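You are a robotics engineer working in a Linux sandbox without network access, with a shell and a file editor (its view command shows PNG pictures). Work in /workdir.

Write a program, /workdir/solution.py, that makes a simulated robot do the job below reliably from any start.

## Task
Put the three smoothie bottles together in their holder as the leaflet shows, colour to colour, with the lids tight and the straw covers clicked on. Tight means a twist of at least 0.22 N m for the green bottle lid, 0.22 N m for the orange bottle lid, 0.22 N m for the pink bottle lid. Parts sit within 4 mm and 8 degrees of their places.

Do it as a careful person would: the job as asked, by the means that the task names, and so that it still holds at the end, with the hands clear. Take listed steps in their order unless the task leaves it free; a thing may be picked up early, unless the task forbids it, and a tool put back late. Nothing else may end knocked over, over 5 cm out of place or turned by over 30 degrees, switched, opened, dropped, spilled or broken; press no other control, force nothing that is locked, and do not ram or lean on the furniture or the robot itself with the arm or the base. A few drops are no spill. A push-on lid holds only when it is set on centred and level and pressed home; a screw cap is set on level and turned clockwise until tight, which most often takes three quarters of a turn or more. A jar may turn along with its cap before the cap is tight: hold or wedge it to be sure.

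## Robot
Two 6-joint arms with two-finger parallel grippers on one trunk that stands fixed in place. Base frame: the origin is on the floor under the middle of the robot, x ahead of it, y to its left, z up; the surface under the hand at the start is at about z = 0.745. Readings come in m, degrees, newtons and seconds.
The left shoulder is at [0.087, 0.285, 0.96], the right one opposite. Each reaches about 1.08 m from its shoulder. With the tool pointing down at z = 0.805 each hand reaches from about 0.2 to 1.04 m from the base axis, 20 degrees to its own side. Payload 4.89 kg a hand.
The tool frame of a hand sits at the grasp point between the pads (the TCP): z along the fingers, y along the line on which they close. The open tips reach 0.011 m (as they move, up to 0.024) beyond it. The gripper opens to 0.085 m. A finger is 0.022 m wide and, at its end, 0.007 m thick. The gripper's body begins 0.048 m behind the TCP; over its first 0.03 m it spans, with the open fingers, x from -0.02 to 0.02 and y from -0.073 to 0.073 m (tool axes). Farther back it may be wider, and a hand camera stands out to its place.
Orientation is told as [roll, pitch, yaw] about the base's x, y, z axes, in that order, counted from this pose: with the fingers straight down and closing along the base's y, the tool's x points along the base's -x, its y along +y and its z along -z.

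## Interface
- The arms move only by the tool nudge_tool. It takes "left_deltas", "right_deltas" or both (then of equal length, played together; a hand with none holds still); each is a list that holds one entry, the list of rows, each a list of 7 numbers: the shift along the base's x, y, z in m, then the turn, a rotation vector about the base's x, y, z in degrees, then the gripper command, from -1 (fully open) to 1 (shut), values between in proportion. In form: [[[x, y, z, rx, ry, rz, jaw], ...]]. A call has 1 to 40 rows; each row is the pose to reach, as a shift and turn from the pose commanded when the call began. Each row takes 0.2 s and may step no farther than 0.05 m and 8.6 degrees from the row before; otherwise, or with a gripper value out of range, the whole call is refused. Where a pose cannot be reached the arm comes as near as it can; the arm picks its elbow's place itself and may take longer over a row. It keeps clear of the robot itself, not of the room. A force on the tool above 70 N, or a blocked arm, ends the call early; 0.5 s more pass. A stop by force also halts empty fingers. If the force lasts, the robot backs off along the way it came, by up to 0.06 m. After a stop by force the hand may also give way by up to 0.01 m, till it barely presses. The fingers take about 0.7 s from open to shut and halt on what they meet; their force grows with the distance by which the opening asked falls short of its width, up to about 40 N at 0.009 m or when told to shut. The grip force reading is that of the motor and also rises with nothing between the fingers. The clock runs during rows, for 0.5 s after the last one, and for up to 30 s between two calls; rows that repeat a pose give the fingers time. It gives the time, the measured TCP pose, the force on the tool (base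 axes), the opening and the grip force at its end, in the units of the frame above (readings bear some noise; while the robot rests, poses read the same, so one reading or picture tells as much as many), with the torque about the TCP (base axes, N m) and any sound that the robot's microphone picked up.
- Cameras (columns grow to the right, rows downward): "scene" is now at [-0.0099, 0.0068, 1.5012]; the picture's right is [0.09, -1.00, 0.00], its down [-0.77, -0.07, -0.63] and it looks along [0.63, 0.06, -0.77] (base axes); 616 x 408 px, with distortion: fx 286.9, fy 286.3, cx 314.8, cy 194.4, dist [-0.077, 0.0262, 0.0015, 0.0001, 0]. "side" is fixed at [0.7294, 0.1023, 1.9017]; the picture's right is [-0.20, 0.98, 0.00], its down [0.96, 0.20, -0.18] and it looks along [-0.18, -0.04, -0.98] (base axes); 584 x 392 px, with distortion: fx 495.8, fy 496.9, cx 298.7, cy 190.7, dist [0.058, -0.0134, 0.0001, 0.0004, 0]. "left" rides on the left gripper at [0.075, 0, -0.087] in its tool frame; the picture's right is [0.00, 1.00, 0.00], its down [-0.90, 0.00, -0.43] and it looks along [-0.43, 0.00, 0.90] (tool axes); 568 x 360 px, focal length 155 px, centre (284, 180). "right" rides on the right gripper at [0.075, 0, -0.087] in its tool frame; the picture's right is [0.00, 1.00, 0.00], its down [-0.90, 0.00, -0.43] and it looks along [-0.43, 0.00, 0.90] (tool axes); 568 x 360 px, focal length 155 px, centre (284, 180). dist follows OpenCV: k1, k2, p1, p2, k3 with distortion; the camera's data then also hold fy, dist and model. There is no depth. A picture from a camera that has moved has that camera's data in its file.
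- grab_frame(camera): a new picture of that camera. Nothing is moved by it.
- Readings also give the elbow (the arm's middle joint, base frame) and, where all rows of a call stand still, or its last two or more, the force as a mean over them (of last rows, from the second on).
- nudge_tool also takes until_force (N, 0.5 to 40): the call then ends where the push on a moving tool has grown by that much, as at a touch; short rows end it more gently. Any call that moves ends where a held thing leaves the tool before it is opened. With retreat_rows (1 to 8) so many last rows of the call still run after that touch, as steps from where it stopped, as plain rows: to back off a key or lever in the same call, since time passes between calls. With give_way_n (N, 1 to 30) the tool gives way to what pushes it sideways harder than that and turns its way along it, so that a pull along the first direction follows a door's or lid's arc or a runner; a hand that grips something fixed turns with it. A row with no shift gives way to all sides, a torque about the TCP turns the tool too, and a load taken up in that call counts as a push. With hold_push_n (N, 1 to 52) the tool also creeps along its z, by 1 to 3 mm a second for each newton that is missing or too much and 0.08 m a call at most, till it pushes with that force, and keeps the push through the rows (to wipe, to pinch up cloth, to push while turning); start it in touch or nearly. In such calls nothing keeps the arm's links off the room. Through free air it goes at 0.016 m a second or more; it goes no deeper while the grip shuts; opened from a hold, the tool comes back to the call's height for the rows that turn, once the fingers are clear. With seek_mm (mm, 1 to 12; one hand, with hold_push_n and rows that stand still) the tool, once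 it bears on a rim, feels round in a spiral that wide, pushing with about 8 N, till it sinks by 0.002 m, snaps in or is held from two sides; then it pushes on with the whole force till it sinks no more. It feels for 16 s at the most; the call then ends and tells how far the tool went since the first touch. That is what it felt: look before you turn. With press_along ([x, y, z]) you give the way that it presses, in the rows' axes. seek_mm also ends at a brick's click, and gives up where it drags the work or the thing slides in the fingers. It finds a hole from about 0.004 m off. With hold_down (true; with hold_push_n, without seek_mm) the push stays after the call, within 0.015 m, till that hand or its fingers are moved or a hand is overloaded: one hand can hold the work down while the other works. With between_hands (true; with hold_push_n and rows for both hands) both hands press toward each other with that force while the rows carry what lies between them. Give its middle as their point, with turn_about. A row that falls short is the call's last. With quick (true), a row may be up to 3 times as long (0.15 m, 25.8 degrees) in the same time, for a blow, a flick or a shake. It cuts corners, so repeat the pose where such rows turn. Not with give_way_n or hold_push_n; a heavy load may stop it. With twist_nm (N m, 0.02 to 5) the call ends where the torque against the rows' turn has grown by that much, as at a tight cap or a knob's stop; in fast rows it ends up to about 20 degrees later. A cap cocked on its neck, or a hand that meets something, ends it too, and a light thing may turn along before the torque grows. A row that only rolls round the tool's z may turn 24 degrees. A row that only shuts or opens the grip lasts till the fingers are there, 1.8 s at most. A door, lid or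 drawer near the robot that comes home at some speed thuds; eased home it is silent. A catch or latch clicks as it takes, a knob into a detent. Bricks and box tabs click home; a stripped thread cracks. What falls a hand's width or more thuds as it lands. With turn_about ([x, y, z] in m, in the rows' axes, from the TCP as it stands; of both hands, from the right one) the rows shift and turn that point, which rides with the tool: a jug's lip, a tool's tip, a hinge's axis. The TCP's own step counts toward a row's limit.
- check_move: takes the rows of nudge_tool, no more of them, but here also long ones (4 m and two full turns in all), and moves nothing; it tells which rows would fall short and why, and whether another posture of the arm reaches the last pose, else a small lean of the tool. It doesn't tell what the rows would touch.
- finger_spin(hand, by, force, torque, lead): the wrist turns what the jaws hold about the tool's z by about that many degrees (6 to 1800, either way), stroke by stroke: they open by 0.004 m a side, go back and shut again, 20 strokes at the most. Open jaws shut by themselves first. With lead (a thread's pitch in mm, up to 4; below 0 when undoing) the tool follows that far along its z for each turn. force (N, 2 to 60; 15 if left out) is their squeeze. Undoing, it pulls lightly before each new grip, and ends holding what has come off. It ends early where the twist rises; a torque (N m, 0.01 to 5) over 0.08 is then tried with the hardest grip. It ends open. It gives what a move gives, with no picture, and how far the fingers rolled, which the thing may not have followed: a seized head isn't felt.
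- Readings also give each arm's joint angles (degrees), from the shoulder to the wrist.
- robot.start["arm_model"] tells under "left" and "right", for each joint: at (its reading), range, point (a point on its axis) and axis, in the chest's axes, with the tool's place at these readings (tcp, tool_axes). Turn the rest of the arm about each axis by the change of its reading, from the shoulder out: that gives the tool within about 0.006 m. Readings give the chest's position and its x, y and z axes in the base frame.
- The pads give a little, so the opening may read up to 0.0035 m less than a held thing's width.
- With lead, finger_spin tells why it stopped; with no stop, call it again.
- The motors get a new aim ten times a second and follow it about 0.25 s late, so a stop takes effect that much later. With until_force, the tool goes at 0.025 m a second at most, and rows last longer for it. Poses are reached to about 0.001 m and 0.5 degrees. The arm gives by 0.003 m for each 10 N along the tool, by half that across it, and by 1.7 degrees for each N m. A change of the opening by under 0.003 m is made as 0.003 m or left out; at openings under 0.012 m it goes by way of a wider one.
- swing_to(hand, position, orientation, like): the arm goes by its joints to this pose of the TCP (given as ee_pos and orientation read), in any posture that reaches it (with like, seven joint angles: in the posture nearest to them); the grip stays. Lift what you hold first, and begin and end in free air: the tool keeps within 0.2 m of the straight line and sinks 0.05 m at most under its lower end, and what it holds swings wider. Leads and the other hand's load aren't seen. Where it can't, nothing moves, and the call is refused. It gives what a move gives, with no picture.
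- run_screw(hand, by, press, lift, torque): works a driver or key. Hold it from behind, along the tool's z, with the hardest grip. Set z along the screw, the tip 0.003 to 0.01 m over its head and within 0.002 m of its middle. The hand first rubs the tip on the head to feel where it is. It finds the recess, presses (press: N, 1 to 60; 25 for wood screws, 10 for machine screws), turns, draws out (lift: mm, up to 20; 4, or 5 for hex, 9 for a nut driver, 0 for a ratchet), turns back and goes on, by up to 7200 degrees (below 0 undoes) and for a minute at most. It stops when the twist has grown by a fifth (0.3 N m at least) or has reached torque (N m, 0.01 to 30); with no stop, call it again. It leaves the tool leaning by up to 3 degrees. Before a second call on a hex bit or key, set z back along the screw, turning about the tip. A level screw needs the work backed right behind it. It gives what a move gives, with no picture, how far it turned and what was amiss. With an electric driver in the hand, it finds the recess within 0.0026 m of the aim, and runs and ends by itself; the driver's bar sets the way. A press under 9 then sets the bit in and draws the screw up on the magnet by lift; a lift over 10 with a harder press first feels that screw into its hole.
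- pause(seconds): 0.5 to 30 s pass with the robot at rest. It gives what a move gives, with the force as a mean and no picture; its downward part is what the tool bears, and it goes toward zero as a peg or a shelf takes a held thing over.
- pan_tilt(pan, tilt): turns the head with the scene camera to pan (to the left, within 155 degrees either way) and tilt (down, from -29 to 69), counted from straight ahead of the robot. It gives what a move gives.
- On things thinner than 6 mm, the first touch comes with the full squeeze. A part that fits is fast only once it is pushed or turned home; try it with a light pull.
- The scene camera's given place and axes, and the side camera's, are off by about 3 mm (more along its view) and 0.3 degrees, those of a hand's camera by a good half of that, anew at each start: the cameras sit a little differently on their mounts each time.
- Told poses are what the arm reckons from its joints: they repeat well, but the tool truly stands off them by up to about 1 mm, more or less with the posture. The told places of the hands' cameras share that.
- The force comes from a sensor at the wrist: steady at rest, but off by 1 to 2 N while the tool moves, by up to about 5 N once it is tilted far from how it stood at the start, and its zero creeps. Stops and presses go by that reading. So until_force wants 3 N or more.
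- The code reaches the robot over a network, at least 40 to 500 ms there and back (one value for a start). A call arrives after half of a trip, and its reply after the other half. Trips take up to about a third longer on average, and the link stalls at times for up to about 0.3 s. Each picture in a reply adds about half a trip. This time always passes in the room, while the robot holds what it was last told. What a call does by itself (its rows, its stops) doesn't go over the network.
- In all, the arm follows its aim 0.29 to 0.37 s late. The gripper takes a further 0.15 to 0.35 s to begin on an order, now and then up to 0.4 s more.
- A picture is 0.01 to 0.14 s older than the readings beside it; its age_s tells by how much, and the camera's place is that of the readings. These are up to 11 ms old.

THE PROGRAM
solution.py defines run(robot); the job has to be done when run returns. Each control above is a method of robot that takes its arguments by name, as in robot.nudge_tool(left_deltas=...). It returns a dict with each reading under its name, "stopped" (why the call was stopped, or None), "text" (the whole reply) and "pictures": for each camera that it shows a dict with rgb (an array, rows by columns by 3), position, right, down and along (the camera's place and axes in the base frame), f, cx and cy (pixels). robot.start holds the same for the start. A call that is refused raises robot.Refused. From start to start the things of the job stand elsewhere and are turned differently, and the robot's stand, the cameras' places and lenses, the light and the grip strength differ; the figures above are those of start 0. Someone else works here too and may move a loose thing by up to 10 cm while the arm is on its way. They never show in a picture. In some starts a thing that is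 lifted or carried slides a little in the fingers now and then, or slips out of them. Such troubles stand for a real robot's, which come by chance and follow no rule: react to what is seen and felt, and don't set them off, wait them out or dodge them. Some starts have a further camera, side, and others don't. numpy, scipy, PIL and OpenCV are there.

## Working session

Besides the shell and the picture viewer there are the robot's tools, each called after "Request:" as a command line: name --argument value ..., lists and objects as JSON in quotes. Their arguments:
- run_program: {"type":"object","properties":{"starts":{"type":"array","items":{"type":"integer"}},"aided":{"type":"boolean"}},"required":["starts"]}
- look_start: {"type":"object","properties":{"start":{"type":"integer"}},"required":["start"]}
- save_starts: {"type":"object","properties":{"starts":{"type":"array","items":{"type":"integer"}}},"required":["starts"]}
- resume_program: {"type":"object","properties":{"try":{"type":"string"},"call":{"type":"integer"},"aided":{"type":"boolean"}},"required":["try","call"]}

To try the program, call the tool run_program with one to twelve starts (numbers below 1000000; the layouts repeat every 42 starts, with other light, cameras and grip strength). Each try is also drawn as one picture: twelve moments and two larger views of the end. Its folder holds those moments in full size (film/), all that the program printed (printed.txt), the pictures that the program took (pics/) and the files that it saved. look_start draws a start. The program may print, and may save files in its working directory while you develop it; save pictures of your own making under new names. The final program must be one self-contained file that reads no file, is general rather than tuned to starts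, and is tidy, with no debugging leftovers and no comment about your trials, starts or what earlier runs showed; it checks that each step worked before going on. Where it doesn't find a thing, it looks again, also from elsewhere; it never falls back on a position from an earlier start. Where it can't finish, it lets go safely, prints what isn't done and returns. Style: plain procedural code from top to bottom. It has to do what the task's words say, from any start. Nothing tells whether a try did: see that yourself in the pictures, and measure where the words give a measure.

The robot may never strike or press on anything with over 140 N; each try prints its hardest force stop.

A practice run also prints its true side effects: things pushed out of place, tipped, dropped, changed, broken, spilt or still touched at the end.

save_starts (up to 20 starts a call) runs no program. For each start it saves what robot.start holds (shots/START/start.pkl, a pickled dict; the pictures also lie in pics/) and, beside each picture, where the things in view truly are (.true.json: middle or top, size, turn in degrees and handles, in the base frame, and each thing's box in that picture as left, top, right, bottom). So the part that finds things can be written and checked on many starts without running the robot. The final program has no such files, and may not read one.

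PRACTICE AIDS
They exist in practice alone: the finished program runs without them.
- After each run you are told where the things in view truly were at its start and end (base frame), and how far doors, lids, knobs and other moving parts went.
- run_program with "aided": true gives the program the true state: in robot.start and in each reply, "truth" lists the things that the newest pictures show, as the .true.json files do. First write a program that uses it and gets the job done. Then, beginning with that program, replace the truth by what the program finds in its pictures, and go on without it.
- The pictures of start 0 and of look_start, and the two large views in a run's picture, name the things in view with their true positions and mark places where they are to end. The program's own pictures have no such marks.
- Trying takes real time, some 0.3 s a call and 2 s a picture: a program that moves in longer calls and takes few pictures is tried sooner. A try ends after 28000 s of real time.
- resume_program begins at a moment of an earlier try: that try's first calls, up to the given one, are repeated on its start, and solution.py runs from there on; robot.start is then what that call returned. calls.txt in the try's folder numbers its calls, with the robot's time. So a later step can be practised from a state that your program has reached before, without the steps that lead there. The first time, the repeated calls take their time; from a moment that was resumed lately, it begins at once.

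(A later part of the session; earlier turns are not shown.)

```bash
cd /workdir && ls && wc -l src/*.py && cat src/a_head.py
```

```text
base0.py
build.py
col.py
ds.py
ed.py
lg.py
mont.py
pics
rect.py
runs
shots
solution.py
solution_015.py
src
src_011
src_012
src_015
start0
sv.py
t1.py
t10.py
t11.py
t12.py
t13.py
t14.py
t15.py
t16.py
t17.py
t18.py
t19.py
t2.py
t20.py
t21.py
t22.py
t23.py
t24.py
t25.py
t26.py
t27.py
t28.py
t29.py
t3.py
t30.py
t31.py
t32.py
t4.py
t5.py
t6.py
t6d.py
t7.py
t8.py
t9.py
t_ik.py
tab.py
v
  162 src/a_head.py
  299 src/b_arm.py
  296 src/c_sight.py
  244 src/d_look.py
   70 src/dev_collect.py
   31 src/dev_log.py
   22 src/dev_reach.py
   21 src/dev_straws.py
  649 src/e_work.py
 1794 total
"""Put three smoothie bottles together in their holder, in the leaflet's order.

Bottles, strainers, lids, straws, covers. Each part is found with the hand cameras
by fitting its shape to several pictures, is stood up first if it lies, and is then
taken from above and fitted. Every step is checked by touch and by sight.
Lengths are in metres and angles in degrees, unless a comment says otherwise.
"""
import re
from functools import lru_cache
from itertools import product
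from types import SimpleNamespace as Record

import cv2
import numpy as np
from scipy import ndimage
from scipy.spatial.transform import Rotation

HANDS = ("left", "right")
COLOURS = ("green", "orange", "pink")
KINDS = ("bottle", "strainer", "lid", "straw", "cover")
PAINTED = ("bottle", "lid", "cover")
UP = np.array([0.0, 0.0, 1.0])
TOOL_DOWN = np.diag([-1.0, 1.0, -1.0])
FULL_OPEN = 0.085
TABLE_Z = 0.745

# Each kind of thing as rounded boxes about its middle, in mm:
# middle x, y, z, half size x, y, z, and the radius of the upright edges.
SOLIDS = {
    "bottle": [(0, 0, -12, 27, 27, 50, 8), (0, 0, 50, 22, 22, 12, 22)],
    "strainer": [(0, 0, -4, 17, 17, 11, 17), (0, 0, 11, 21, 21, 4, 21)],
    "lid": [(0, 0, -5.75, 26, 26, 12.25, 26), (0, 0, 12, 9, 9, 6, 9)],
    "straw": [(0, 0, 0, 4, 4, 84, 4)],
    "cover": [(0, 0, 0, 13.5, 13.5, 22, 13.5)],
    "holder": [(0, 0, 0, 39, 124, 25, 0), (0, 0, 20, 31, 160, 8, 15)],
    "stand": [(0, 0, 0, 21, 83, 22.5, 0)],
    "board": [(0, 0, 0, 160, 380, 6, 0)],
    "leaflet": [(0, 0, z, 96 * (0.59 - z / 265), 210, 22, 0) for z in range(-110, 111, 44)],
    "wall": [(0, 0, 0, 1500, 50, 1500, 0)],
    "robot": [(20, 0, 780, 150, 560, 30, 0), (0, 0, 1150, 130, 130, 370, 130)],
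}
HEIGHT = {"bottle": 0.124, "strainer": 0.030, "lid": 0.036, "straw": 0.168, "cover": 0.044}
WIDTH = {"bottle": 0.054, "strainer": 0.042, "lid": 0.052, "straw": 0.008, "cover": 0.027}
POCKETS = dict(zip(COLOURS, np.array([(0, 0.085, 0), (0, 0, 0), (0, -0.085, 0)])))
# How high over the table the middle of each part is when it is home, and the faces that it is aimed at.
SEAT = {"bottle": 0.079, "strainer": 0.134, "lid": 0.1475, "straw": 0.105, "cover": 0.176,
        "holder": 0.037, "pocket": 0.062, "neck": 0.141, "flange": 0.149, "straw end": 0.177}
STRAW_PLACES = np.array([(0, y, 0.0615) for y in (0.055, 0, -0.055)])
CAMERA = np.array([0.075, 0.0, -0.087])

# The arms: first pivot, link lengths and the wrist's offset from the arm's plane.
PIVOT = {"left": np.array([0.06, 0.42, 0.96]), "right": np.array([0.06, -0.42, 0.96])}
SIDE = {"left": 1, "right": -1}
UPPER_ARM, FOREARM, WRIST_OFFSET, WRIST_LINK, TOOL_LENGTH = 0.425, 0.392, 0.134, 0.100, 0.242

RANDOM = np.random.default_rng(0)

state = Record()


class Setback(Exception):
    """A step did not work out."""


# ---------------------------------------------------------------- geometry

def unit(v):
    return v / np.maximum(np.linalg.norm(v, axis=-1, keepdims=True), 1e-12)


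def turn(axis, angle):
    return Rotation.from_rotvec(np.asarray(axis, float) * angle, degrees=True).as_matrix()


def turn_vector(R):
    return Rotation.from_matrix(R).as_rotvec(degrees=True)


def angle_between(a, b):
    return float(np.degrees(np.arctan2(np.linalg.norm(np.cross(a, b)), a @ b)))


def level(angle):
    """The level direction with this heading."""
    return np.array([np.cos(np.radians(angle)), np.sin(np.radians(angle)), 0.0])


def heading(v):
    return float(np.degrees(np.arctan2(v[1], v[0])))


def frame(z, y):
    """Axes with the given z and with y as near as can be to the given one."""
    z = unit(z)
    x = unit(np.cross(y, z))
    return np.column_stack([x, np.cross(z, x), z])


def tool_down(yaw):
    return turn(UP, yaw) @ TOOL_DOWN


def at_height(p, z):
    return np.array([p[0], p[1], z])


def thing(kind, p, R=np.eye(3), colour=None):
    """A thing at a pose. A part that has been fitted gets the colour of its pocket as its home."""
    boxes = np.array(SOLIDS.get(kind, ())) / 1000
    return Record(kind=kind, colour=colour, p=np.array(p, float), R=R, boxes=boxes, home=None)


def moved(t, p, R):
    return Record(**{**vars(t), "p": p, "R": R})


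def tilt(t):
    return angle_between(t.R[:, 2], UP)


def distance_to(t, points):
    """Signed distance of points from the surface of a thing."""
    local = (points - t.p) @ t.R
    nearest = np.inf
    for box in t.boxes:
        q = np.abs(local - box[:3]) - box[3:6]
        x, y, z = q[..., 0] + box[6], q[..., 1] + box[6], q[..., 2]
        r = np.hypot(np.maximum(x, 0), np.maximum(y, 0)) + np.minimum(np.maximum(x, y), 0) - box[6]
        d = np.hypot(np.maximum(r, 0), np.maximum(z, 0)) + np.minimum(np.maximum(r, z), 0)
        nearest = np.minimum(nearest, d)
    return nearest


def surface_points(t):
    """Points on the upright faces of a part, in its own axes."""
    points = []
    for box in t.boxes:
        ring = cross_section(box[3], box[6], 16)
        for z in np.linspace(-box[5], box[5], int(box[5] / 0.006) + 2):
            points.append(np.column_stack([ring, np.full(len(ring), z)]) + box[:3])
    return np.concatenate(points)


def cross_section(half, corner, count):
    """Points round a square with rounded corners, which is a circle if corner equals half."""
    a = np.arange(count) * 2 * np.pi / count
    ray = np.column_stack([np.cos(a), np.sin(a)])
    big, small = np.abs(ray).max(1), np.abs(ray).min(1)
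    flat = half - corner
    along = flat * (big + small)
    on_corner = along + np.sqrt(np.maximum(along ** 2 - 2 * flat ** 2 + corner ** 2, 0))
    return ray * np.where(half * small / big <= flat, half / big, on_corner)[:, None]


def lowest_z(t):
    return float((surface_points(t) @ t.R[2]).min() + t.p[2])


def highest_z(t):
    return float((surface_points(t) @ t.R[2]).max() + t.p[2])
```

```bash
cd /workdir && cat src/b_arm.py
```

```text
# ---------------------------------------------------------------- the arms and the room round them

def tip_reach(opening):
    """How far the finger tips stand beyond the TCP."""
    return np.sqrt(0.057 ** 2 - (opening / 2 - 0.004) ** 2) - 0.033


def block(xs, ys, zs, radius):
    return np.array([(x, y, z, radius) for x in xs for y in ys for z in zs])


def chain(a, b, count, radius):
    """Spheres from a to b; both may hold many points."""
    s = np.linspace(0, 1, count)[:, None]
    middles = np.asarray(a)[..., None, :] * (1 - s) + np.asarray(b)[..., None, :] * s
    return np.concatenate([middles, np.full(middles.shape[:-1] + (1,), radius)], -1)


def hand_spheres(opening):
    """The gripper with its camera as spheres (x, y, z, radius) in the tool frame."""
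    h, tip = opening / 2, tip_reach(opening)
    finger = [block((-0.011, 0, 0.011), (h, h + 0.007), (tip, tip - 0.007), 0),
              block((-0.011, 0, 0.011), (h, h + 0.012), tip - np.array([0.015, 0.025, 0.036]), 0)]
    for x in (-0.006, 0.006):
        finger.append(chain((x, h + 0.018, tip - 0.050), (x, 0.056, tip - 0.100), 5, 0.013))
        finger.append(chain((x, h + 0.011, tip - 0.050), (x, 0.020, -0.085), 4, 0.011))
    finger = np.concatenate(finger)
    return np.concatenate([
        finger, finger * (1, -1, 1, 1),
        block((-0.010, 0.010), (-0.014, 0, 0.014), (-0.059,), 0.011),
        chain((0, 0, -0.105), (0, 0, -0.205), 6, 0.040),
        block((0.055, 0.070, 0.084), (-0.012, 0.012), (-0.087, -0.108), 0.015),
        block((-0.043,), (-0.012, 0.012), (-0.085, -0.100, -0.116), 0.015)])


def wrist_axes(hand, p, z):
    """The wrist's middle, the arm's forward and sideways directions, and the wrist link's."""
    wrist = p - TOOL_LENGTH * z
    d = wrist - PIVOT[hand]
    span = np.maximum(np.hypot(d[..., 0], d[..., 1]), WRIST_OFFSET)
    a = np.arctan2(d[..., 1], d[..., 0]) + SIDE[hand] * np.arcsin(WRIST_OFFSET / span)
    ahead = np.stack([np.cos(a), np.sin(a), 0 * a], -1)
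    across = np.cross(UP, ahead)
    return wrist, ahead, across, unit(np.cross(z, across))


def wrist_roll(hand, p, R):
    """The last joint's angle, counted clockwise as seen from behind the tool."""
    link = wrist_axes(hand, p, R[..., 2])[3]
    return np.degrees(np.arctan2((link * R[..., 1]).sum(-1), -(link * R[..., 0]).sum(-1)))


def rolled_frame(hand, p, z, roll):
    """The tool's axes for a given direction of the fingers and angle of the last joint."""
    link = wrist_axes(hand, p, z)[3]
    a = np.radians(roll)[..., None]
    x = -(link * np.cos(a) + np.cross(z, link) * np.sin(a))
    return np.stack([x, np.cross(z, x), z], -1)


def arm_spheres(hand, p, R):
    """For each tool pose: wrist and forearm as spheres, the rest of the arm, and whether it gets there easily."""
    wrist, ahead, across, link = wrist_axes(hand, p, R[..., 2])
    knuckle = wrist - WRIST_LINK * link
    d = knuckle - PIVOT[hand]
    out, rise = (d * ahead).sum(-1), d[..., 2]
    cosine = (out ** 2 + rise ** 2 - UPPER_ARM ** 2 - FOREARM ** 2) / (2 * UPPER_ARM * FOREARM)
    bend = np.arccos(np.clip(cosine, -1, 1))
    lean = np.arctan2(out, rise) - np.arctan2(FOREARM * np.sin(bend), UPPER_ARM + FOREARM * np.cos(bend))
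    elbow = PIVOT[hand] + UPPER_ARM * (np.sin(lean)[..., None] * ahead + np.cos(lean)[..., None] * UP)
    pivot, outward = PIVOT[hand] + 0 * elbow, SIDE[hand] * across
    flex = np.degrees(lean + bend + np.arctan2(link[..., 2], (link * ahead).sum(-1)))
    easy = ((bend > np.radians(20)) & (bend < np.radians(157)) & (flex > -20) & (flex < 250)
            & (out > 0.07) & (np.abs((R[..., 2] * across).sum(-1)) < 0.9)
            & (np.abs(wrist_roll(hand, p, R)) < 171))
    lower = [chain(wrist, wrist - 0.02 * R[..., 2], 2, 0.055),
             chain(wrist, knuckle - 0.02 * link, 4, 0.055),
             chain(knuckle, knuckle + 0.147 * outward, 4, 0.055),
             chain(knuckle + 0.127 * outward, elbow, 7, 0.058)]
    upper = [chain(pivot - 0.16 * UP, pivot + 0.02 * UP, 5, 0.065),
             chain(pivot, pivot - 0.16 * outward, 4, 0.062),
             chain(pivot - 0.138 * outward, elbow - 0.138 * outward, 11, 0.058)]
    return np.concatenate(lower, -2), np.concatenate(upper, -2), easy


def sphere_gap(a, b):
    between = np.linalg.norm(a[..., None, :3] - b[..., None, :, :3], axis=-1)
    return (between - a[..., None, 3] - b[..., None, :, 3]).min()


def robot_gap(hand, gripper, lower, upper):
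    """How much farther than it has to a moving arm stays from its own shoulder and from the other arm."""
    other = other_hand(hand)
    q, Q = state.aim[other]
    idle = np.concatenate([*arm_spheres(other, q, Q)[:2], chain(q, q - 0.2 * Q[:, 2], 4, 0.1)])
    gap = 0.05
    for spheres, others in ((gripper, upper), (np.concatenate([gripper, lower], 1), idle)):
        if sphere_gap(spheres[:, ::8], others) < 0.25:
            gap = min(gap, sphere_gap(spheres, others) - state.caution)
    return gap


def clearance(hand, path, opening, load=None, skip=()):
    """The least gap between the room and the arm with its load, along a path of tool poses."""
    p, R = path
    lower, upper, easy = arm_spheres(hand, p, R)
    if not easy.all():
        return -1.0
    own = hand_spheres(opening)
    if load is not None:
        points = surface_points(load) @ load.R.T + load.p
        own = np.concatenate([own, np.column_stack([points, np.zeros(len(points))])])
    placed = np.dstack([own[:, :3] @ R.swapaxes(1, 2) + p[:, None], np.tile(own[:, 3], (len(p), 1))])
    spheres = np.concatenate([placed, lower], 1).reshape(-1, 4)
    middles, radii = spheres[:, :3], spheres[:, 3]
    gap = min(0.05, (middles[:, 2] - radii).min() - TABLE_Z)
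    for t in state.things:
        if gap < -0.002:
            return gap
        if any(t is other for other in skip):
            continue
        extent = np.abs(t.R) @ (np.abs(t.boxes[:, :3]) + t.boxes[:, 3:6]).max(0) + gap
        near = middles[:, 2] - radii < t.p[2] + extent[2]
        for axis in (0, 1):
            near &= np.abs(middles[:, axis] - t.p[axis]) - radii < extent[axis]
        if near.any():
            gap = min(gap, (distance_to(t, middles[near]) - radii[near]).min())
    return min(gap, robot_gap(hand, placed[:, own[:, 3] > 0.012], lower, upper))


def single(p, R):
    return p[None], R[None]


def stretch(hand, start, end, step=0.04):
    """Tool poses along a straight line, in steps that one row may take; the start is left out."""
    (p0, R0), (p1, R1) = start, end
    roll0, roll1 = wrist_roll(hand, p0, R0), wrist_roll(hand, p1, R1)
    count = max(1, int(np.ceil(np.linalg.norm(p1 - p0) / step)))
    while True:
        s = np.linspace(0, 1, count + 1)[:, None]
        p = p0 + s * (p1 - p0)
        R = rolled_frame(hand, p, unit(R0[:, 2] + s * (R1[:, 2] - R0[:, 2])), roll0 + s[:, 0] * (roll1 - roll0))
        widest = np.linalg.norm(turn_vector(R[1:] @ R[:-1].swapaxes(1, 2)), axis=1).max()
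        if widest <= 8.0 or count > 200:
            return p[1:], R[1:]
        count = max(count + 1, int(count * widest / 8.0))


def through(hand, poses, step=0.04):
    """The path through several poses, dwelling on each so that no corner is cut."""
    ps, Rs = [], []
    for start, end in zip(poses, poses[1:]):
        if np.linalg.norm(end[0] - start[0]) > 1e-6 or not np.allclose(end[1], start[1]):
            p, R = stretch(hand, start, end, step)
            ps += [p, p[-1:]]
            Rs += [R, R[-1:]]
    return (np.concatenate(ps), np.concatenate(Rs)) if ps else single(*poses[-1])


def route(hand, start, end, opening, load=None, skip=()):
    """Poses that lead from start to end clear of everything: straight, or else up and over."""
    ends = [clearance(hand, single(*pose), opening, load, skip) for pose in (start, end)]
    if ends[1] < 0:
        return None

    def clear(a, b, wanted):
        return clearance(hand, stretch(hand, a, b, 0.015), opening, load, skip) >= wanted

    wanted = 0.018 if load is None else 0.028
    if np.linalg.norm(end[0] - start[0]) < 0.25 and clear(start, end, 0.018):
        return [start, end]
    middle = np.array([0.45, (start[0][1] + end[0][1]) / 2, 0])
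    for detour in (False, True):
        for z in np.arange(min(start[0][2], end[0][2]), 1.19, 0.025):
            above = [(at_height(p, max(p[2], z)), R) for p, R in (start, end)]
            if detour:
                roll = (wrist_roll(hand, *start) + wrist_roll(hand, *end)) / 2
                above.insert(1, (at_height(middle, z), rolled_frame(hand, middle, -UP, roll)))
            if (all(clear(a, b, wanted) for a, b in zip(above, above[1:]))
                    and (ends[0] < 0 or clear(start, above[0], min(ends[0], 0.006) - 0.003))
                    and clear(above[-1], end, min(ends[1], 0.006) - 0.003)):
                return [start, *above, end]
    return None


# ---------------------------------------------------------------- moving

def other_hand(hand):
    return HANDS[1 - HANDS.index(hand)]


def reading(hand, name):
    return state.reply[f"{hand}_{name}"]


def tool_pose(hand):
    R = Rotation.from_euler("xyz", reading(hand, "orientation"), degrees=True).as_matrix()
    return np.array(reading(hand, "ee_pos")), R @ TOOL_DOWN


def send(hand, rows, **options):
    """One call of nudge_tool; rows hold the shift and the turn. Tells whether it was stopped."""
    jaw = float(np.clip(1 - 2 * state.jaw[hand] / FULL_OPEN, -1, 1))
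    rows = [[*map(float, row), jaw] for row in rows]
    try:
        state.reply = state.robot.nudge_tool(**{f"{hand}_deltas": [rows]}, **options)
    except state.robot.Refused as refusal:
        raise Setback(f"a move was refused: {refusal}")
    state.clicked |= any(line.startswith("heard") and ("snap" in line or "click" in line)
                         for line in state.reply["text"].splitlines())
    return bool(state.reply["stopped"])


def back_out(hand, p, R):
    """If the arm would not take one of these poses, go some way back from there and be more careful."""
    short = re.search(r"out of reach.*?row (\d+)", state.reply["text"])
    if short:
        q, Q = tool_pose(hand)
        send(hand, np.column_stack([p - q, turn_vector(R @ Q.T)])[:int(short[1])][::-1][:8])
        state.caution = min(state.caution + 0.01, 0.05)
    state.aim[hand] = tool_pose(hand)


def follow(hand, path, **options):
    """Run along a path of tool poses. Tells whether the arm was stopped on the way."""
    p, R = path
    while len(p):
        p0, R0 = state.aim[hand]
        turns = turn_vector(R @ R0.T)
        steps = np.linalg.norm(np.diff(turns, axis=0), axis=1)
        count = min(40, 1 + int(np.argmax(np.append(steps > 8.5, True))))
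        stopped = send(hand, np.column_stack([p - p0, turns])[:count], **options)
        q, Q = tool_pose(hand)
        miss, twist = q - p[count - 1], turn_vector(Q @ R[count - 1].T)
        if stopped:
            state.aim[hand] = q, Q
            return True
        if np.linalg.norm(miss) > 0.004 or np.linalg.norm(twist) > 3:
            back_out(hand, np.concatenate([[p0], p]), np.concatenate([[R0], R]))
            raise Setback(f"the {hand} arm fell short of a pose")
        state.aim[hand] = p[count - 1] + 0.3 * miss, turn(twist, 0.3) @ R[count - 1]
        p, R = p[count:], R[count:]
    return False


def go_straight(hand, p, R=None, step=0.04, **options):
    end = p, state.aim[hand][1] if R is None else R
    return follow(hand, through(hand, [state.aim[hand], end], step), **options)


def way_to(hand, p, R):
    load = state.load[hand]
    return route(hand, state.aim[hand], (p, R), load.width if load else state.jaw[hand], load)


def travel(hand, p, R):
    """Go to a pose through free air, with whatever the hand holds."""
    poses = way_to(hand, p, R)
    if poses is None:
        raise Setback(f"the {hand} arm has no free way")
    if follow(hand, through(hand, poses)):
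        state.lost = True
        raise Setback(f"the {hand} arm was stopped on its way")


def rise(hand, height, way=UP):
    """Go straight up. This also takes out any strain that a touch has left in the arm."""
    steps = np.linspace(0, height, int(height / 0.04) + 2)[1:]
    stopped = send(hand, [(*(step * way), 0, 0, 0) for step in (*steps, height)])
    state.aim[hand] = tool_pose(hand)
    if stopped:
        raise Setback(f"the {hand} hand was stopped while it rose")


def set_jaws(hand, opening):
    state.jaw[hand] = opening
    send(hand, [np.zeros(6)])


def park(hand):
    """Take an arm out of the other's way."""
    spot = np.array([0.42, SIDE[hand] * 0.52, 1.10])
    if np.linalg.norm(state.aim[hand][0] - spot) > 0.02:
        roll = np.clip(wrist_roll(hand, *state.aim[hand]), -90, 90)
        travel(hand, spot, rolled_frame(hand, spot, -UP, roll))


def wake(robot):
    state.robot, state.reply = robot, robot.start
    state.aim = {hand: tool_pose(hand) for hand in HANDS}
    state.jaw = {hand: FULL_OPEN for hand in HANDS}
    state.load = {hand: None for hand in HANDS}
    state.camera_shift = {hand: np.zeros(3) for hand in HANDS}
    state.table = (0.4, -0.6), (0.9, 0.6)
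    state.wood = {hand: np.array([0.35, 0.45]) for hand in HANDS}
    state.things, state.doubted, state.searches, state.strictness = [], [], 0, 1.0
    state.lost = state.clicked = False
    state.caution = 0.025
```

```bash
cd /workdir && cat src/c_sight.py
```

```text
# ---------------------------------------------------------------- seeing

SHADES = ("green", "orange", "pink", "pale", "blue", "dark", "light")
STANCES = {"bottle": (0, 90), "strainer": (0, 79, 180), "lid": (0, 90, 145), "cover": (0, 90, 180)}
MARK = {"bottle": 0.011, "strainer": 0.004, "lid": -0.005, "straw": 0.0, "cover": 0.0}  # middle of the coloured part
COMPASS = np.array([level(a)[:2] for a in np.arange(16) * 22.5 + 5], np.float32)


def ring(half, z, corner=None, x=0, y=0):
    points = cross_section(half, half if corner is None else corner, 20) + (x, y)
    return np.column_stack([points, np.full(20, z)])


def corners(xs, ys, zs):
    return np.array([(x, y, z) for x in xs for y in ys for z in zs], float)


def outlines_of(kind, colour):
    """What a thing looks like: convex shapes (mm), each with its shade, weight and the way it faces.

    For the holder, colour tells instead which face shows at each of its pockets.
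    """
    flat = np.zeros(3)
    if kind == "bottle":
        band = corners((26.5,), (-25, 25), (-6, 28))
        return [*[(band @ turn(UP, a).T, colour, 1, level(a)) for a in (0, 90, 180, 270)],
                (np.vstack([ring(27, -61, 8), ring(27, 32, 8)]), "pale", 0.7, flat),
                (np.vstack([ring(22, 44), ring(21, 62)]), "pale", 0.7, flat),
                (ring(18, 62), "dark", 0.7, UP)]
    if kind == "strainer":
        flange, basket = np.vstack([ring(21.2, 7), ring(21.2, 15)]), np.vstack([ring(17, -15), ring(17, 7)])
        return [(flange, "pale", 0.7, flat), (flange, "light", 0.5, flat), (basket, "pale", 0.5, flat),
                (basket, "light", 0.3, flat), (ring(14.2, 15), "dark", 1.5, UP), (ring(5.3, -15), "dark", 1.5, -UP)]
    if kind == "lid":
        return [(np.vstack([ring(26, -18), ring(26, 6.5)]), colour, 1, flat),
                (np.vstack([ring(9, 6.5), ring(9, 18)]), colour, 0.3, flat),
                (ring(5.5, 18), "dark", 2, UP), (ring(22, -18), "dark", 0.5, -UP)]
    if kind == "cover":
        return [(np.vstack([ring(13.5, -22), ring(13.5, 17), ring(9, 22)]), colour, 1, flat),
                (ring(12, -22), "dark", 1, -UP)]
    if kind == "straw":
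        return [(np.vstack([ring(4, -84), ring(4, 84)]), "dark", 1, flat), (ring(3.5, 84), "dark", 3, UP)]
    if kind == "stand":
        return [(points + 1000 * place, *rest) for place in STRAW_PLACES for points, *rest in outlines_of("straw", None)]
    if kind == "straw end":
        return [(np.vstack([ring(4, -10), ring(4, 12)]), "dark", 1, flat)]
    if kind == "neck":
        return [(ring(22.4, 0), "light", 1, UP), (ring(17.7, 0), "dark", 1, UP)]
    if kind == "flange":
        return [(ring(21.4, 0), "light", 1, UP), (ring(14.2, 0), "dark", 1, UP)]
    if kind == "pocket":
        return [(corners((-28.3, 28.3), (-28.3, 28.3), (0,)), "dark", 0.6, UP)]
    if kind == "holder":
        shapes = [(corners((-38.5, 38.5), (-124, 124), (-25, 25)), "blue", 0.3, flat)]
        for (name, place), face in zip(POCKETS.items(), colour):
            shapes.append((corners((-38, -29.5), (-24.5, 24.5), (25,)) + 1000 * place, name, 1, UP))
            middle = 1000 * at_height(place, SEAT[face] - SEAT["holder"])
            shapes += [(points + middle, *rest) for points, *rest in outlines_of(face, name)]
        return shapes
    return [(np.vstack([corners((-96,), (-210, 210), (-132,)), corners((0,), (-210, 210), (132,))]), "pale", 1, flat)]


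@lru_cache(maxsize=None)
def looks(kind, colour):
    """The outlines of a thing as arrays."""
    points, shades, weights, facings = zip(*outlines_of(kind, colour))
    count = max(20, *map(len, points))
    return Record(points=np.array([np.resize(p, (count, 3)) / 1000 for p in points], np.float32),
                  layers=np.array([SHADES.index(shade) for shade in shades]),
                  weights=np.array(weights), facings=np.array(facings))


def project(view, points):
    local = (points - view.p) @ view.R
    return view.centre + view.f * local[..., :2] / np.maximum(local[..., 2:], 0.01)


def sample(view, layer, pixels):
    """The shades at these pixels; not a number where nothing can be seen."""
    rows, columns = view.size
    x = np.clip(pixels[..., 0], 0, columns - 1).astype(np.float32)
    y = (np.clip(pixels[..., 1], 0, rows - 1) + layer * rows).astype(np.float32)
    flat = x.shape[0], -1
    return cv2.remap(view.shades, x.reshape(flat), y.reshape(flat), cv2.INTER_LINEAR).reshape(x.shape)


def covered(view, shapes):
    """The pixels that convex shapes cover, each given by its corners."""
    mask = np.zeros(view.size, np.uint8)
    for shape in shapes:
        points = chain(shape[:, None], shape[None], 9, 0)[..., :3].reshape(-1, 3)
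        points = points[(points - view.p) @ view.R[:, 2] > 0.01]
        if len(points):
            cv2.fillConvexPoly(mask, cv2.convexHull(np.round(project(view, points)).astype(np.int32)), 1)
    return mask > 0


def finger_mask(view, opening):
    """Where the gripper hides the room."""
    h, tip = opening / 2, tip_reach(opening)
    pad = corners((-0.012, 0.012), (h - 0.001, h + 0.009), (tip + 0.001, tip - 0.04))
    links = np.vstack([corners((-0.012, 0.016), (h + 0.002, h + 0.022), (tip - 0.042,)),
                       corners((0.018,), (0.008, 0.066), (-0.075, -0.10))])
    palm = corners((-0.004, 0.012), (0, 0.03), (-0.048, -0.10))
    return covered(view, [view.tool[0] + (shape * (1, side, 1)) @ view.tool[1].T
                          for shape in (pad, links, palm) for side in (-1, 1)])


def silhouette(view, t):
    return covered(view, looks(t.kind, t.colour).points @ t.R.T + t.p)


def unhidden(t, views):
    """The views with those things blanked out that stand between the camera and a part."""
    points = surface_points(t)[::3] @ t.R.T + t.p
    others = [other for other in state.things
              if other is not t and other.kind != "straw" and distance_to(other, t.p) > 0.005]
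    for view in views:
        rays = chain(points, view.p, 40, 0)[:, 2:, :3]
        boxes = [corners(*(box[:3] + np.outer((-1, 1), box[3:6])).T) @ other.R.T + other.p
                 for other in others if distance_to(other, rays).min() < -0.002 for box in other.boxes]
        hidden = np.tile(covered(view, boxes), (len(SHADES), 1))
        yield Record(**{**vars(view), "shades": np.where(hidden, np.float32("nan"), view.shades)})


def wood_tint(view, tint, hidden):
    """The tint that bare wood would have at each pixel."""
    rows, columns = np.indices(view.size)
    rays = np.dstack([columns - view.centre[0], rows - view.centre[1], np.full(view.size, view.f)]) @ view.R.T
    spots = view.p[:2] + rays[..., :2] * (view.p[2] - TABLE_Z) / np.maximum(-rays[..., 2:], 1e-3)
    table = ((spots > state.table[0]) & (spots < state.table[1])).all(-1) & ~hidden
    for t in state.things:
        if t.kind == "leaflet":
            table &= ~silhouette(view, t)
    warmth = tint.sum(-1)
    wood = table & (np.abs(tint[..., 0] - tint[..., 1] + 0.07) < 0.25)
    if wood.sum() > 4000:
        state.wood[view.hand] = np.median(tint[wood & (warmth > np.percentile(warmth[wood], 80) - 0.3)], axis=0)
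    usual = state.wood[view.hand]
    wood &= np.abs(warmth - usual.sum()) < 0.3
    sums = cv2.blur(cv2.blur(np.dstack([tint * wood[..., None], wood]).astype(np.float32), (61, 61)), (41, 41))
    return (sums[..., :2] + 0.03 * usual) / (sums[..., 2:] + 0.03)


def make_view(hand, picture, tool, opening):
    """A picture as layers that tell how much each pixel is of each shade, judged against the wood."""
    view = Record(hand=hand, tool=tool, p=picture["position"] + tool[1] @ state.camera_shift[hand],
                  R=np.column_stack([picture["right"], picture["down"], picture["along"]]), f=picture["f"],
                  centre=np.array([picture["cx"], picture["cy"]]) - 0.5, size=picture["rgb"].shape[:2])
    hidden = finger_mask(view, opening)
    hidden[[0, -1]] = hidden[:, [0, -1]] = True
    rgb = cv2.GaussianBlur(picture["rgb"].astype(np.float32), (0, 0), 0.6)
    tint = -np.diff(np.log(rgb + 8), axis=-1)
    u, v = np.moveaxis(tint - wood_tint(view, tint, hidden | (rgb[..., 0] < 60)), -1, 0)
    glare = 0.15 * np.clip((rgb[..., 0] - 200) / 55, 0, 1)
    plain = np.clip((0.55 - np.abs(u - v)) / 0.25, 0, 1)
    lit = np.clip((rgb.max(-1) - 25) / 30, 0, 1)
    layers = [(v - u - 0.25) / 0.55 * np.clip(-u / 0.25, 0, 1),
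              (u + v + glare - 0.13) / 0.3 * np.clip((u + glare + 0.05) / 0.15, 0, 1) * np.clip(v / 0.1 + 1, 0, 1),
              (u - v - 0.2) / 0.45 * np.clip(u / 0.15 + 1, 0, 1),
              (-u - v - 0.07) / 0.35 * plain * lit,
              (-u - v - 0.2) / 0.6 * plain]
    light = np.log(rgb.mean(-1) + 8) / 0.6
    layers = np.array([*np.clip(layers, 0, 1), -light, light], np.float32)
    layers[:, hidden] = np.nan
    view.shades = layers.reshape(-1, view.size[1])
    return view


def match(t, p, R, views, reach):
    """For each of many poses of a thing, how long its outlines show in the views, and how long they are."""
    model = looks(t.kind, t.colour)
    points = (model.points.reshape(-1, 3) @ R.swapaxes(1, 2) + p[:, None]).reshape(len(p), *model.points.shape)
    facings = model.facings @ R.swapaxes(1, 2)
    along = np.array([1 / 6, 1 / 2, 5 / 6], np.float32)[:, None]
    depth = np.array([0.6, 1.0, 1.4], np.float32)[:, None]
    shown = length = 0
    for view in views:
        pixels = project(view, points).astype(np.float32)
        hull = np.take_along_axis(pixels, (COMPASS @ pixels.swapaxes(2, 3)).argmax(-1)[..., None], 2)
        sides = np.roll(hull, -1, 2) - hull
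        lengths = np.hypot(sides[..., 0], sides[..., 1])
        out = max(1.2, reach * view.f / np.linalg.norm(t.p - view.p)) * sides[..., ::-1] * (1, -1)
        out = (out / (lengths[..., None] + 1e-6))[..., None, :] * depth
        on_edge = hull[..., None, :] + sides[..., None, :] * along
        layers = model.layers[:, None, None]
        step = np.clip(sample(view, layers, on_edge - out) - sample(view, layers, on_edge + out), -1, 1)
        toward = (facings * unit(view.p - points[:, :, :20].mean(2))).sum(-1)
        weights = model.weights * np.where(model.facings.any(1), np.clip(toward / 0.25, 0, 1), 1)
        weights = (weights[..., None] * lengths)[..., None] / 3
        shown = shown + np.nansum(step * weights, axis=(1, 2, 3))
        length = length + (np.isfinite(step) * weights).sum((1, 2, 3))
    return shown, length


def refine(t, views, shift, swing, rounds=12, axes=np.eye(3)):
    """Fit the pose of a thing to the views by a narrowing random search.

    shift and swing give the first spread along and about the three axes.
    """
    random = np.random.default_rng(0)
    p, R = t.p, t.R
    for scale in np.geomspace(1, 0.0005 / np.max(shift), rounds):
        steps = random.normal(size=(2, 32, 3)) * scale
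        steps = np.concatenate([steps, -steps], 1)
        shifts, turns = (steps[0] * shift) @ axes.T, (steps[1] * swing) @ axes.T
        turned = Rotation.from_rotvec(turns, degrees=True).as_matrix() @ R
        shown, length = match(t, p + shifts, turned, views, scale * np.max(shift))
        best = np.argsort(0.15 * length - shown)[:8]
        p, R = p + shifts[best].mean(0), turn(turns[best].mean(0), 1) @ R
    return judged(moved(t, p, R), views)


def judged(t, views):
    """The thing with its merit, for comparing fits to the same views, and the share of it that shows."""
    shown, length = match(t, *single(t.p, t.R), views, 0.002)
    t.merit, t.share = shown[0] - 0.15 * length[0], shown[0] / max(length[0], 30)
    return t


def floor_z(points):
    """The height of the table or the board under these points."""
    on_board = distance_to(state.board, points * (1, 1, 0) + (0, 0, state.board.p[2])) < 0
    return np.where(on_board, TABLE_Z + 0.012, TABLE_Z)


def rested(t):
    """The thing, lowered or raised till it rests on the table or the board."""
    points = surface_points(t) @ t.R.T + t.p
    return moved(t, t.p + UP * (floor_z(points) - points[:, 2]).max(), t.R)


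def find_near(kind, colour, spot, views, spread, guesses=()):
    """The best fit of a part near a spot, in any of the ways that it may stand or lie, or as guessed."""
    fits = [refine(t, views, 0.003, 5, 7) for t in guesses]
    for lean in STANCES[kind]:
        t = thing(kind, spot, turn((0, 1, 0), lean), colour)
        R = Rotation.from_rotvec(np.outer(np.linspace(0, 360, 160), UP), degrees=True).as_matrix() @ t.R
        p = rested(t).p + (RANDOM.normal(size=(160, 3)) * spread - R[:, :, 2] * MARK[kind]) * (1, 1, 0)
        shown, length = match(t, p, R, views, 0.008)
        for i in np.argsort(0.15 * length - shown)[:2]:
            fits.append(refine(moved(t, p[i], R[i]), views, (0.006, 0.006, 0.003), (0, 0, 12), 7))
    fits.sort(key=lambda t: -t.merit)
    best = fits[0]
    flipped = moved(best, best.p + 2 * MARK[kind] * best.R[:, 2], best.R * (1, -1, -1))
    return max((refine(t, views, 0.003, 7) for t in (*fits[:3], flipped)), key=lambda t: t.merit)


def find_flat(t, views, spread, swing, reach):
    """The best fit of a large thing that stands level, somewhere round its given pose."""
    p = t.p + RANDOM.uniform(-1, 1, (2000, 3)) * spread
    R = Rotation.from_rotvec(np.outer(RANDOM.uniform(-swing, swing, 2000), UP), degrees=True).as_matrix() @ t.R
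    shown, length = match(t, p, R, views, reach)
    fits = [refine(moved(t, p[i], R[i]), views, (0.7 * reach, 0.7 * reach, 0), (0, 0, 4))
            for i in np.argsort(0.15 * length - shown)[:6]]
    return max(fits, key=lambda fit: fit.merit)


def find_holder_near(guess, views, spread, swing):
    """The best fit of the holder. A fit that is off by one pocket is nearly as good, so these are compared."""
    fit = find_flat(guess, views, (spread, spread, 0), swing, 0.02)
    shifted = (moved(fit, fit.p + fit.R @ place, fit.R) for place in POCKETS.values())
    return max((refine(t, views, (0.004, 0.004, 0), (0, 0, 2)) for t in shifted), key=lambda t: t.merit)


def likely_spots(shade, views, z, count):
    """The places at one height where most views agree on a shade."""
    xs, ys = (np.arange(low, high, 0.005) for low, high in zip(*state.table))
    points = np.stack(np.meshgrid(xs, ys, [z], indexing="ij"), -1)[:, :, 0]
    seen = np.array([sample(view, SHADES.index(shade), project(view, points)) for view in views])
    votes = np.nansum(seen, 0) / np.maximum(np.isfinite(seen).sum(0), 1.5)
    votes[distance_to(state.holder, points * (1, 1, 0) + UP * state.holder.p[2]) < 0] = 0
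    local = (points - state.leaflet.p) @ state.leaflet.R
    votes[(local[..., 0] > -0.1) & (np.abs(local[..., 1]) < 0.21 + np.maximum(local[..., 0] - 0.05, 0))] = 0
    votes = ndimage.gaussian_filter(votes ** 2, 2.5) - ndimage.gaussian_filter(votes ** 2, 9)
    peaks = (votes == ndimage.maximum_filter(votes, 9)) & (votes > 0.02)
    return points[peaks][np.argsort(-votes[peaks])[:count]]


def best_views(point, views, count):
    """The nearest views that show a point."""
    showing = [view for view in views if np.isfinite(sample(view, 0, project(view, point[None, None]))).all()]
    return sorted(showing, key=lambda view: np.linalg.norm(view.p - point))[:count]


def candidates(kind, colour, views):
    """Fits of a part wherever the views hint at it, the best first."""
    spots = [*likely_spots(colour or "pale", views, TABLE_Z + 0.022, 4 if colour else 10)]
    if kind == "bottle":
        spots += [*likely_spots(colour, views, TABLE_Z + 0.08, 3)]
    fits = []
    for spot in spots:
        near = [*unhidden(rested(thing(kind, spot)), best_views(spot, views, 5))]
        if len(near) >= 2:
            fits.append(find_near(kind, colour, spot, near, 0.008))
    return sorted(fits, key=lambda t: -t.share)
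```

```bash
cd /workdir && cat src/d_look.py
```

```text
# ---------------------------------------------------------------- looking round

# The share of its outlines that a thing has to show, to count as seen.
SHOWING = {"bottle": 0.22, "strainer": 0.33, "lid": 0.50, "straw": 0.25, "cover": 0.40,
           "holder": 0.20, "pocket": 0.30, "neck": 0.35, "flange": 0.45, "straw end": 0.30}
# The face that a seated part shows from above.
FACE = {"bottle": "neck", "strainer": "flange", "lid": "lid", "straw": "straw end", "cover": "cover"}


def take_view(hand):
    picture = state.robot.grab_frame(camera=hand)["pictures"][hand]
    return make_view(hand, picture, tool_pose(hand), reading(hand, "opening"))


def plainness(fit):
    """Above 1 if a fit counts as seen. Less is asked of it after each setback."""
    against_lid = fit.kind == "cover" and fit.p[2] > TABLE_Z + SEAT["lid"]
    return fit.share / (SHOWING[fit.kind] * state.strictness * (0.7 if against_lid else 1))


def loose(kind=None, colour=None):
    """The known parts that are not yet fitted."""
    return [t for t in state.things if t.kind in HEIGHT and not t.home and kind in (None, t.kind)
            and (colour is None or t.colour in (None, colour))]


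def fitted(kind, colour):
    return any(t.kind == kind and t.home == colour for t in state.things)


def seated(kind, colour):
    """A part, or one of its faces, as it sits when it is home."""
    place = state.holder.p + state.holder.R @ POCKETS[colour]
    return thing(kind, at_height(place, TABLE_Z + SEAT[kind]), state.holder.R, colour if kind in PAINTED else None)


def top_face(colour):
    return next((FACE[kind] for kind in ("lid", "strainer", "bottle") if fitted(kind, colour)), "pocket")


def forget(t):
    state.things = [other for other in state.things if other is not t]


def overlaps(t, others):
    points = 0.7 * surface_points(t) @ t.R.T + t.p
    return any(distance_to(other, points).min() < -0.003 for other in others if other.kind != "board")


def believed(fit):
    """A fitted pose, put straight and on the table where it nearly is so."""
    if tilt(fit) < (3 if fit.kind == "straw" else 8):
        fit = moved(fit, fit.p, frame(UP, fit.R[:, 1]))
    resting = rested(fit)
    return resting if -0.006 < resting.p[2] - fit.p[2] < 0.008 else fit


def look_from_above(hand, p, yaw):
    """A view from high up, in a list that is empty if the arm can't get there."""
    pose = at_height(p, TABLE_Z + 0.355), tool_down(yaw)
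    if not way_to(hand, *pose):
        return []
    travel(hand, *pose)
    return [take_view(hand)]


def overview(yaw, shift):
    """Views of the whole table from both hands."""
    views = []
    for hand in HANDS:
        park(other_hand(hand))
        for x, y in ((0, 0.40), (0.17, 0.40), (0.17, 0.12), (0, 0.12)):
            p = state.board.p + (x - 0.045, SIDE[hand] * (y + shift), 0)
            views += look_from_above(hand, np.minimum(p, (0.75, 1, 1)), yaw)
    return views


def find_holder():
    """Find the holder, and with it the table and the board that it stands on."""
    state.things = [thing("robot", (0, 0, 0))]
    park("right")
    guess = thing("holder", (0.55, 0, TABLE_Z + SEAT["holder"]), colour=("pocket",) * 3)
    views = []
    for x, y in ((0.62, 0.10), (0.48, 0.0), (0.70, 0.25), (0.55, -0.15)):
        views += look_from_above("left", (x, y), 0)
        holder = find_holder_near(guess, views, 0.25, 12)
        if plainness(holder) > 2:
            break
    else:
        raise Setback("the holder is not to be seen")
    x, y = holder.p[:2]
    state.holder = holder
    state.board = thing("board", (x + 0.045, y, TABLE_Z + 0.006))
    state.table = (x - 0.17, y - 0.78), (x + 0.50, y + 0.78)
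    state.things += [holder, state.board, thing("wall", (x, y - 0.88, 1)),
                     thing("wall", (x + 0.70, y, 1), turn(UP, 90))]


def find_furniture(views):
    """Find the leaflet and the stand with its straws, both behind the holder."""
    behind = at_height(state.holder.p, TABLE_Z)
    state.leaflet = find_flat(thing("leaflet", behind + (0.35, 0, 0.1325)), views, (0.08, 0.2, 0), 10, 0.02)
    stand = thing("stand", behind + (0.145, 0, 0.0345))
    stand = find_flat(stand, best_views(stand.p, views, 4), (0.04, 0.04, 0), 2, 0.004)
    state.things += [state.leaflet, stand]
    state.things += [thing("straw", stand.p + stand.R @ place) for place in STRAW_PLACES]


def missing():
    """The parts whose places are not known, each as kind and colour."""
    wanted = [(kind, colour if kind in PAINTED else None) for kind in HEIGHT for colour in COLOURS]
    for t in state.things + list(state.load.values()):
        if t and (t.kind, t.colour) in wanted:
            wanted.remove((t.kind, t.colour))
    return wanted


def find_parts(views, wanted, doubted=()):
    """Add the wanted parts that the views show, the plainest first, but none at a doubted place."""
    fits = [believed(fit) for kind, colour in dict.fromkeys(wanted) if kind != "straw" for fit in candidates(kind, colour, views)]
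    for fit in sorted(fits, key=plainness, reverse=True):
        if ((fit.kind, fit.colour) in wanted and plainness(fit) > 0.95 and not overlaps(fit, state.things)
                and not any(t.kind == fit.kind and np.linalg.norm(t.p - fit.p) < 0.02 for t in doubted)):
            note("found", fit.kind, fit.colour, fit.p.round(3), round(tilt(fit)), round(fit.share, 2))
            state.things.append(fit)
            wanted.remove((fit.kind, fit.colour))


def keep_track(views, parts):
    """Correct the poses of parts that these views show, and find those that have been moved."""
    gone = []
    for t in parts:
        near = [view for view in best_views(t.p, views, 4) if in_sight(t, t.p, view.p)]
        if t.kind != "straw" and len(near) >= 3:
            fit = believed(refine(t, [*unhidden(t, near)], 0.004, 6, 8))
            if plainness(fit) > 0.95:
                t.p, t.R = fit.p, fit.R
            elif plainness(fit) < 0.5:
                note("gone", t.kind, t.colour, t.p.round(3), round(fit.share, 2))
                forget(t)
                gone.append((t.kind, t.colour))
    find_parts(views, gone)


def follow_holder(views, widely):
    """Find the holder anew and take all that is fitted along with it. Tells whether it was seen."""
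    holder = state.holder
    holder.colour = tuple(map(top_face, COLOURS))
    fit = refine(holder, views, (0.004, 0.004, 0), (0, 0, 2))
    if widely and plainness(fit) < 1.5:
        fit = max(fit, find_holder_near(holder, views, 0.12, 40), key=plainness)
    note("holder", ((fit.p - holder.p) * 1000).round(1), round(heading(fit.R[:, 0]), 1), round(fit.share, 2))
    if plainness(fit) < 1:
        return False
    holder.p, holder.R = fit.p, fit.R
    for t in state.things:
        if t.home:
            t.p, t.R = seated(t.kind, t.home).p, holder.R
    return True


def in_sight(t, point, camera):
    ray = chain(point, camera, 30, 0)[3:, :3]
    return all(distance_to(other, ray).min() > 0.002 for other in state.things
               if other is not t and other.kind != "straw")


def view_pose(hand, t, point, azimuth):
    """The nearest free pose from which the camera sees a point from about this side."""
    lowest = TABLE_Z + (0.17 if loose("bottle") else 0)
    for slope in (0.55, 0.25):
        for height in (0.16, 0.20, 0.24, 0.29, 0.35):
            for side in azimuth + np.array([0, -20, 20]):
                camera, R = point + height * (UP + slope * level(side)), tool_down(side + 180)
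                p = camera - R @ CAMERA
                if p[2] > lowest and clearance(hand, single(p, R), FULL_OPEN) >= 0.02 and in_sight(t, point, camera):
                    return p, R
    return None


def views_round(hand, t):
    """Close views of a part from all round, or none if the hand can't see it from two sides."""
    point = t.p + t.R[:, 2] * (0.07 if t.kind == "straw" and tilt(t) < 45 else 0)
    first = heading(t.R[:, 2]) if tilt(t) > 45 else 45
    poses = [pose for pose in (view_pose(hand, t, point, first + a) for a in (0, 90, 180, 270)) if pose]
    poses.sort(key=lambda pose: wrist_roll(hand, *pose), reverse=bool(wrist_roll(hand, *state.aim[hand]) > 0))
    views = []
    for pose in poses if len(poses) >= 2 else ():
        if way_to(hand, *pose):
            travel(hand, *pose)
            views.append(take_view(hand))
    return views if len(views) >= 2 else []


def study(hand, t):
    """Measure a loose part from all round, and its neighbours with it. Tells whether this hand could."""
    views = views_round(hand, t)
    if not views:
        return False
    if t.kind == "straw":
        seen = refine(t, views, (0.004, 0.004, 0.002), 1.5)
    else:
        seen = find_near(t.kind, t.colour, t.p + MARK[t.kind] * t.R[:, 2], [*unhidden(t, views)], 0.006, [t])
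    fit = believed(seen)
    note("studied", t.kind, t.colour, hand, len(views), fit.p.round(4), round(tilt(fit)), round(fit.share, 2), "dz", round((seen.p[2] - fit.p[2]) * 1000, 1))
    others = [other for other in loose() if other is not t and np.linalg.norm(other.p - t.p) < 0.25]
    if plainness(fit) < 0.9:
        forget(t)
        state.doubted.append(t)
        keep_track(views, others)
        find_parts(views, [(t.kind, t.colour)], [t])
        raise Setback(f"the {t.kind} is not where it was")
    if t.kind != "straw" and len(views) == 4 and tilt(fit) < 1:
        state.camera_shift[hand][2] += 0.6 * (seen.p[2] - fit.p[2])  # a standing part shows the camera's true height
    t.p, t.R = fit.p, fit.R
    keep_track(views, others)
    return True


def overhead_pose(hand, point, R):
    """The lowest free pose with the camera straight over a point."""
    load = state.load[hand]
    for height in np.arange(0.13, 0.38, 0.01):
        p = point + height * UP - R @ CAMERA
        if clearance(hand, single(p, R), load.width if load else FULL_OPEN, load) >= 0.03:
            return p, R
    raise Setback(f"the {hand} hand can't look from above")


def calibrate(hand):
    """Find where the hand's camera truly sits, from two opposite views of the holder's middle pocket."""
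    park(other_hand(hand))
    seen = []
    for yaw in (-90, 90):
        travel(hand, *overhead_pose(hand, state.holder.p + 0.12 * UP, tool_down(yaw)))
        view = take_view(hand)
        if not follow_holder([view], True):
            raise Setback("the holder is not to be seen")
        seen.append(refine(seated("pocket", COLOURS[1]), [view], (0.002, 0.002, 0), (0, 0, 1)).p)
    shift = view.tool[1].T @ (seen[0] - seen[1]) / 2
    if np.linalg.norm(shift) > 0.007:
        raise Setback("the holder did not keep still")
    state.camera_shift[hand] += shift
    note('calibrated', hand, (shift * 1000).round(1), np.mean(seen, 0).round(4))
```

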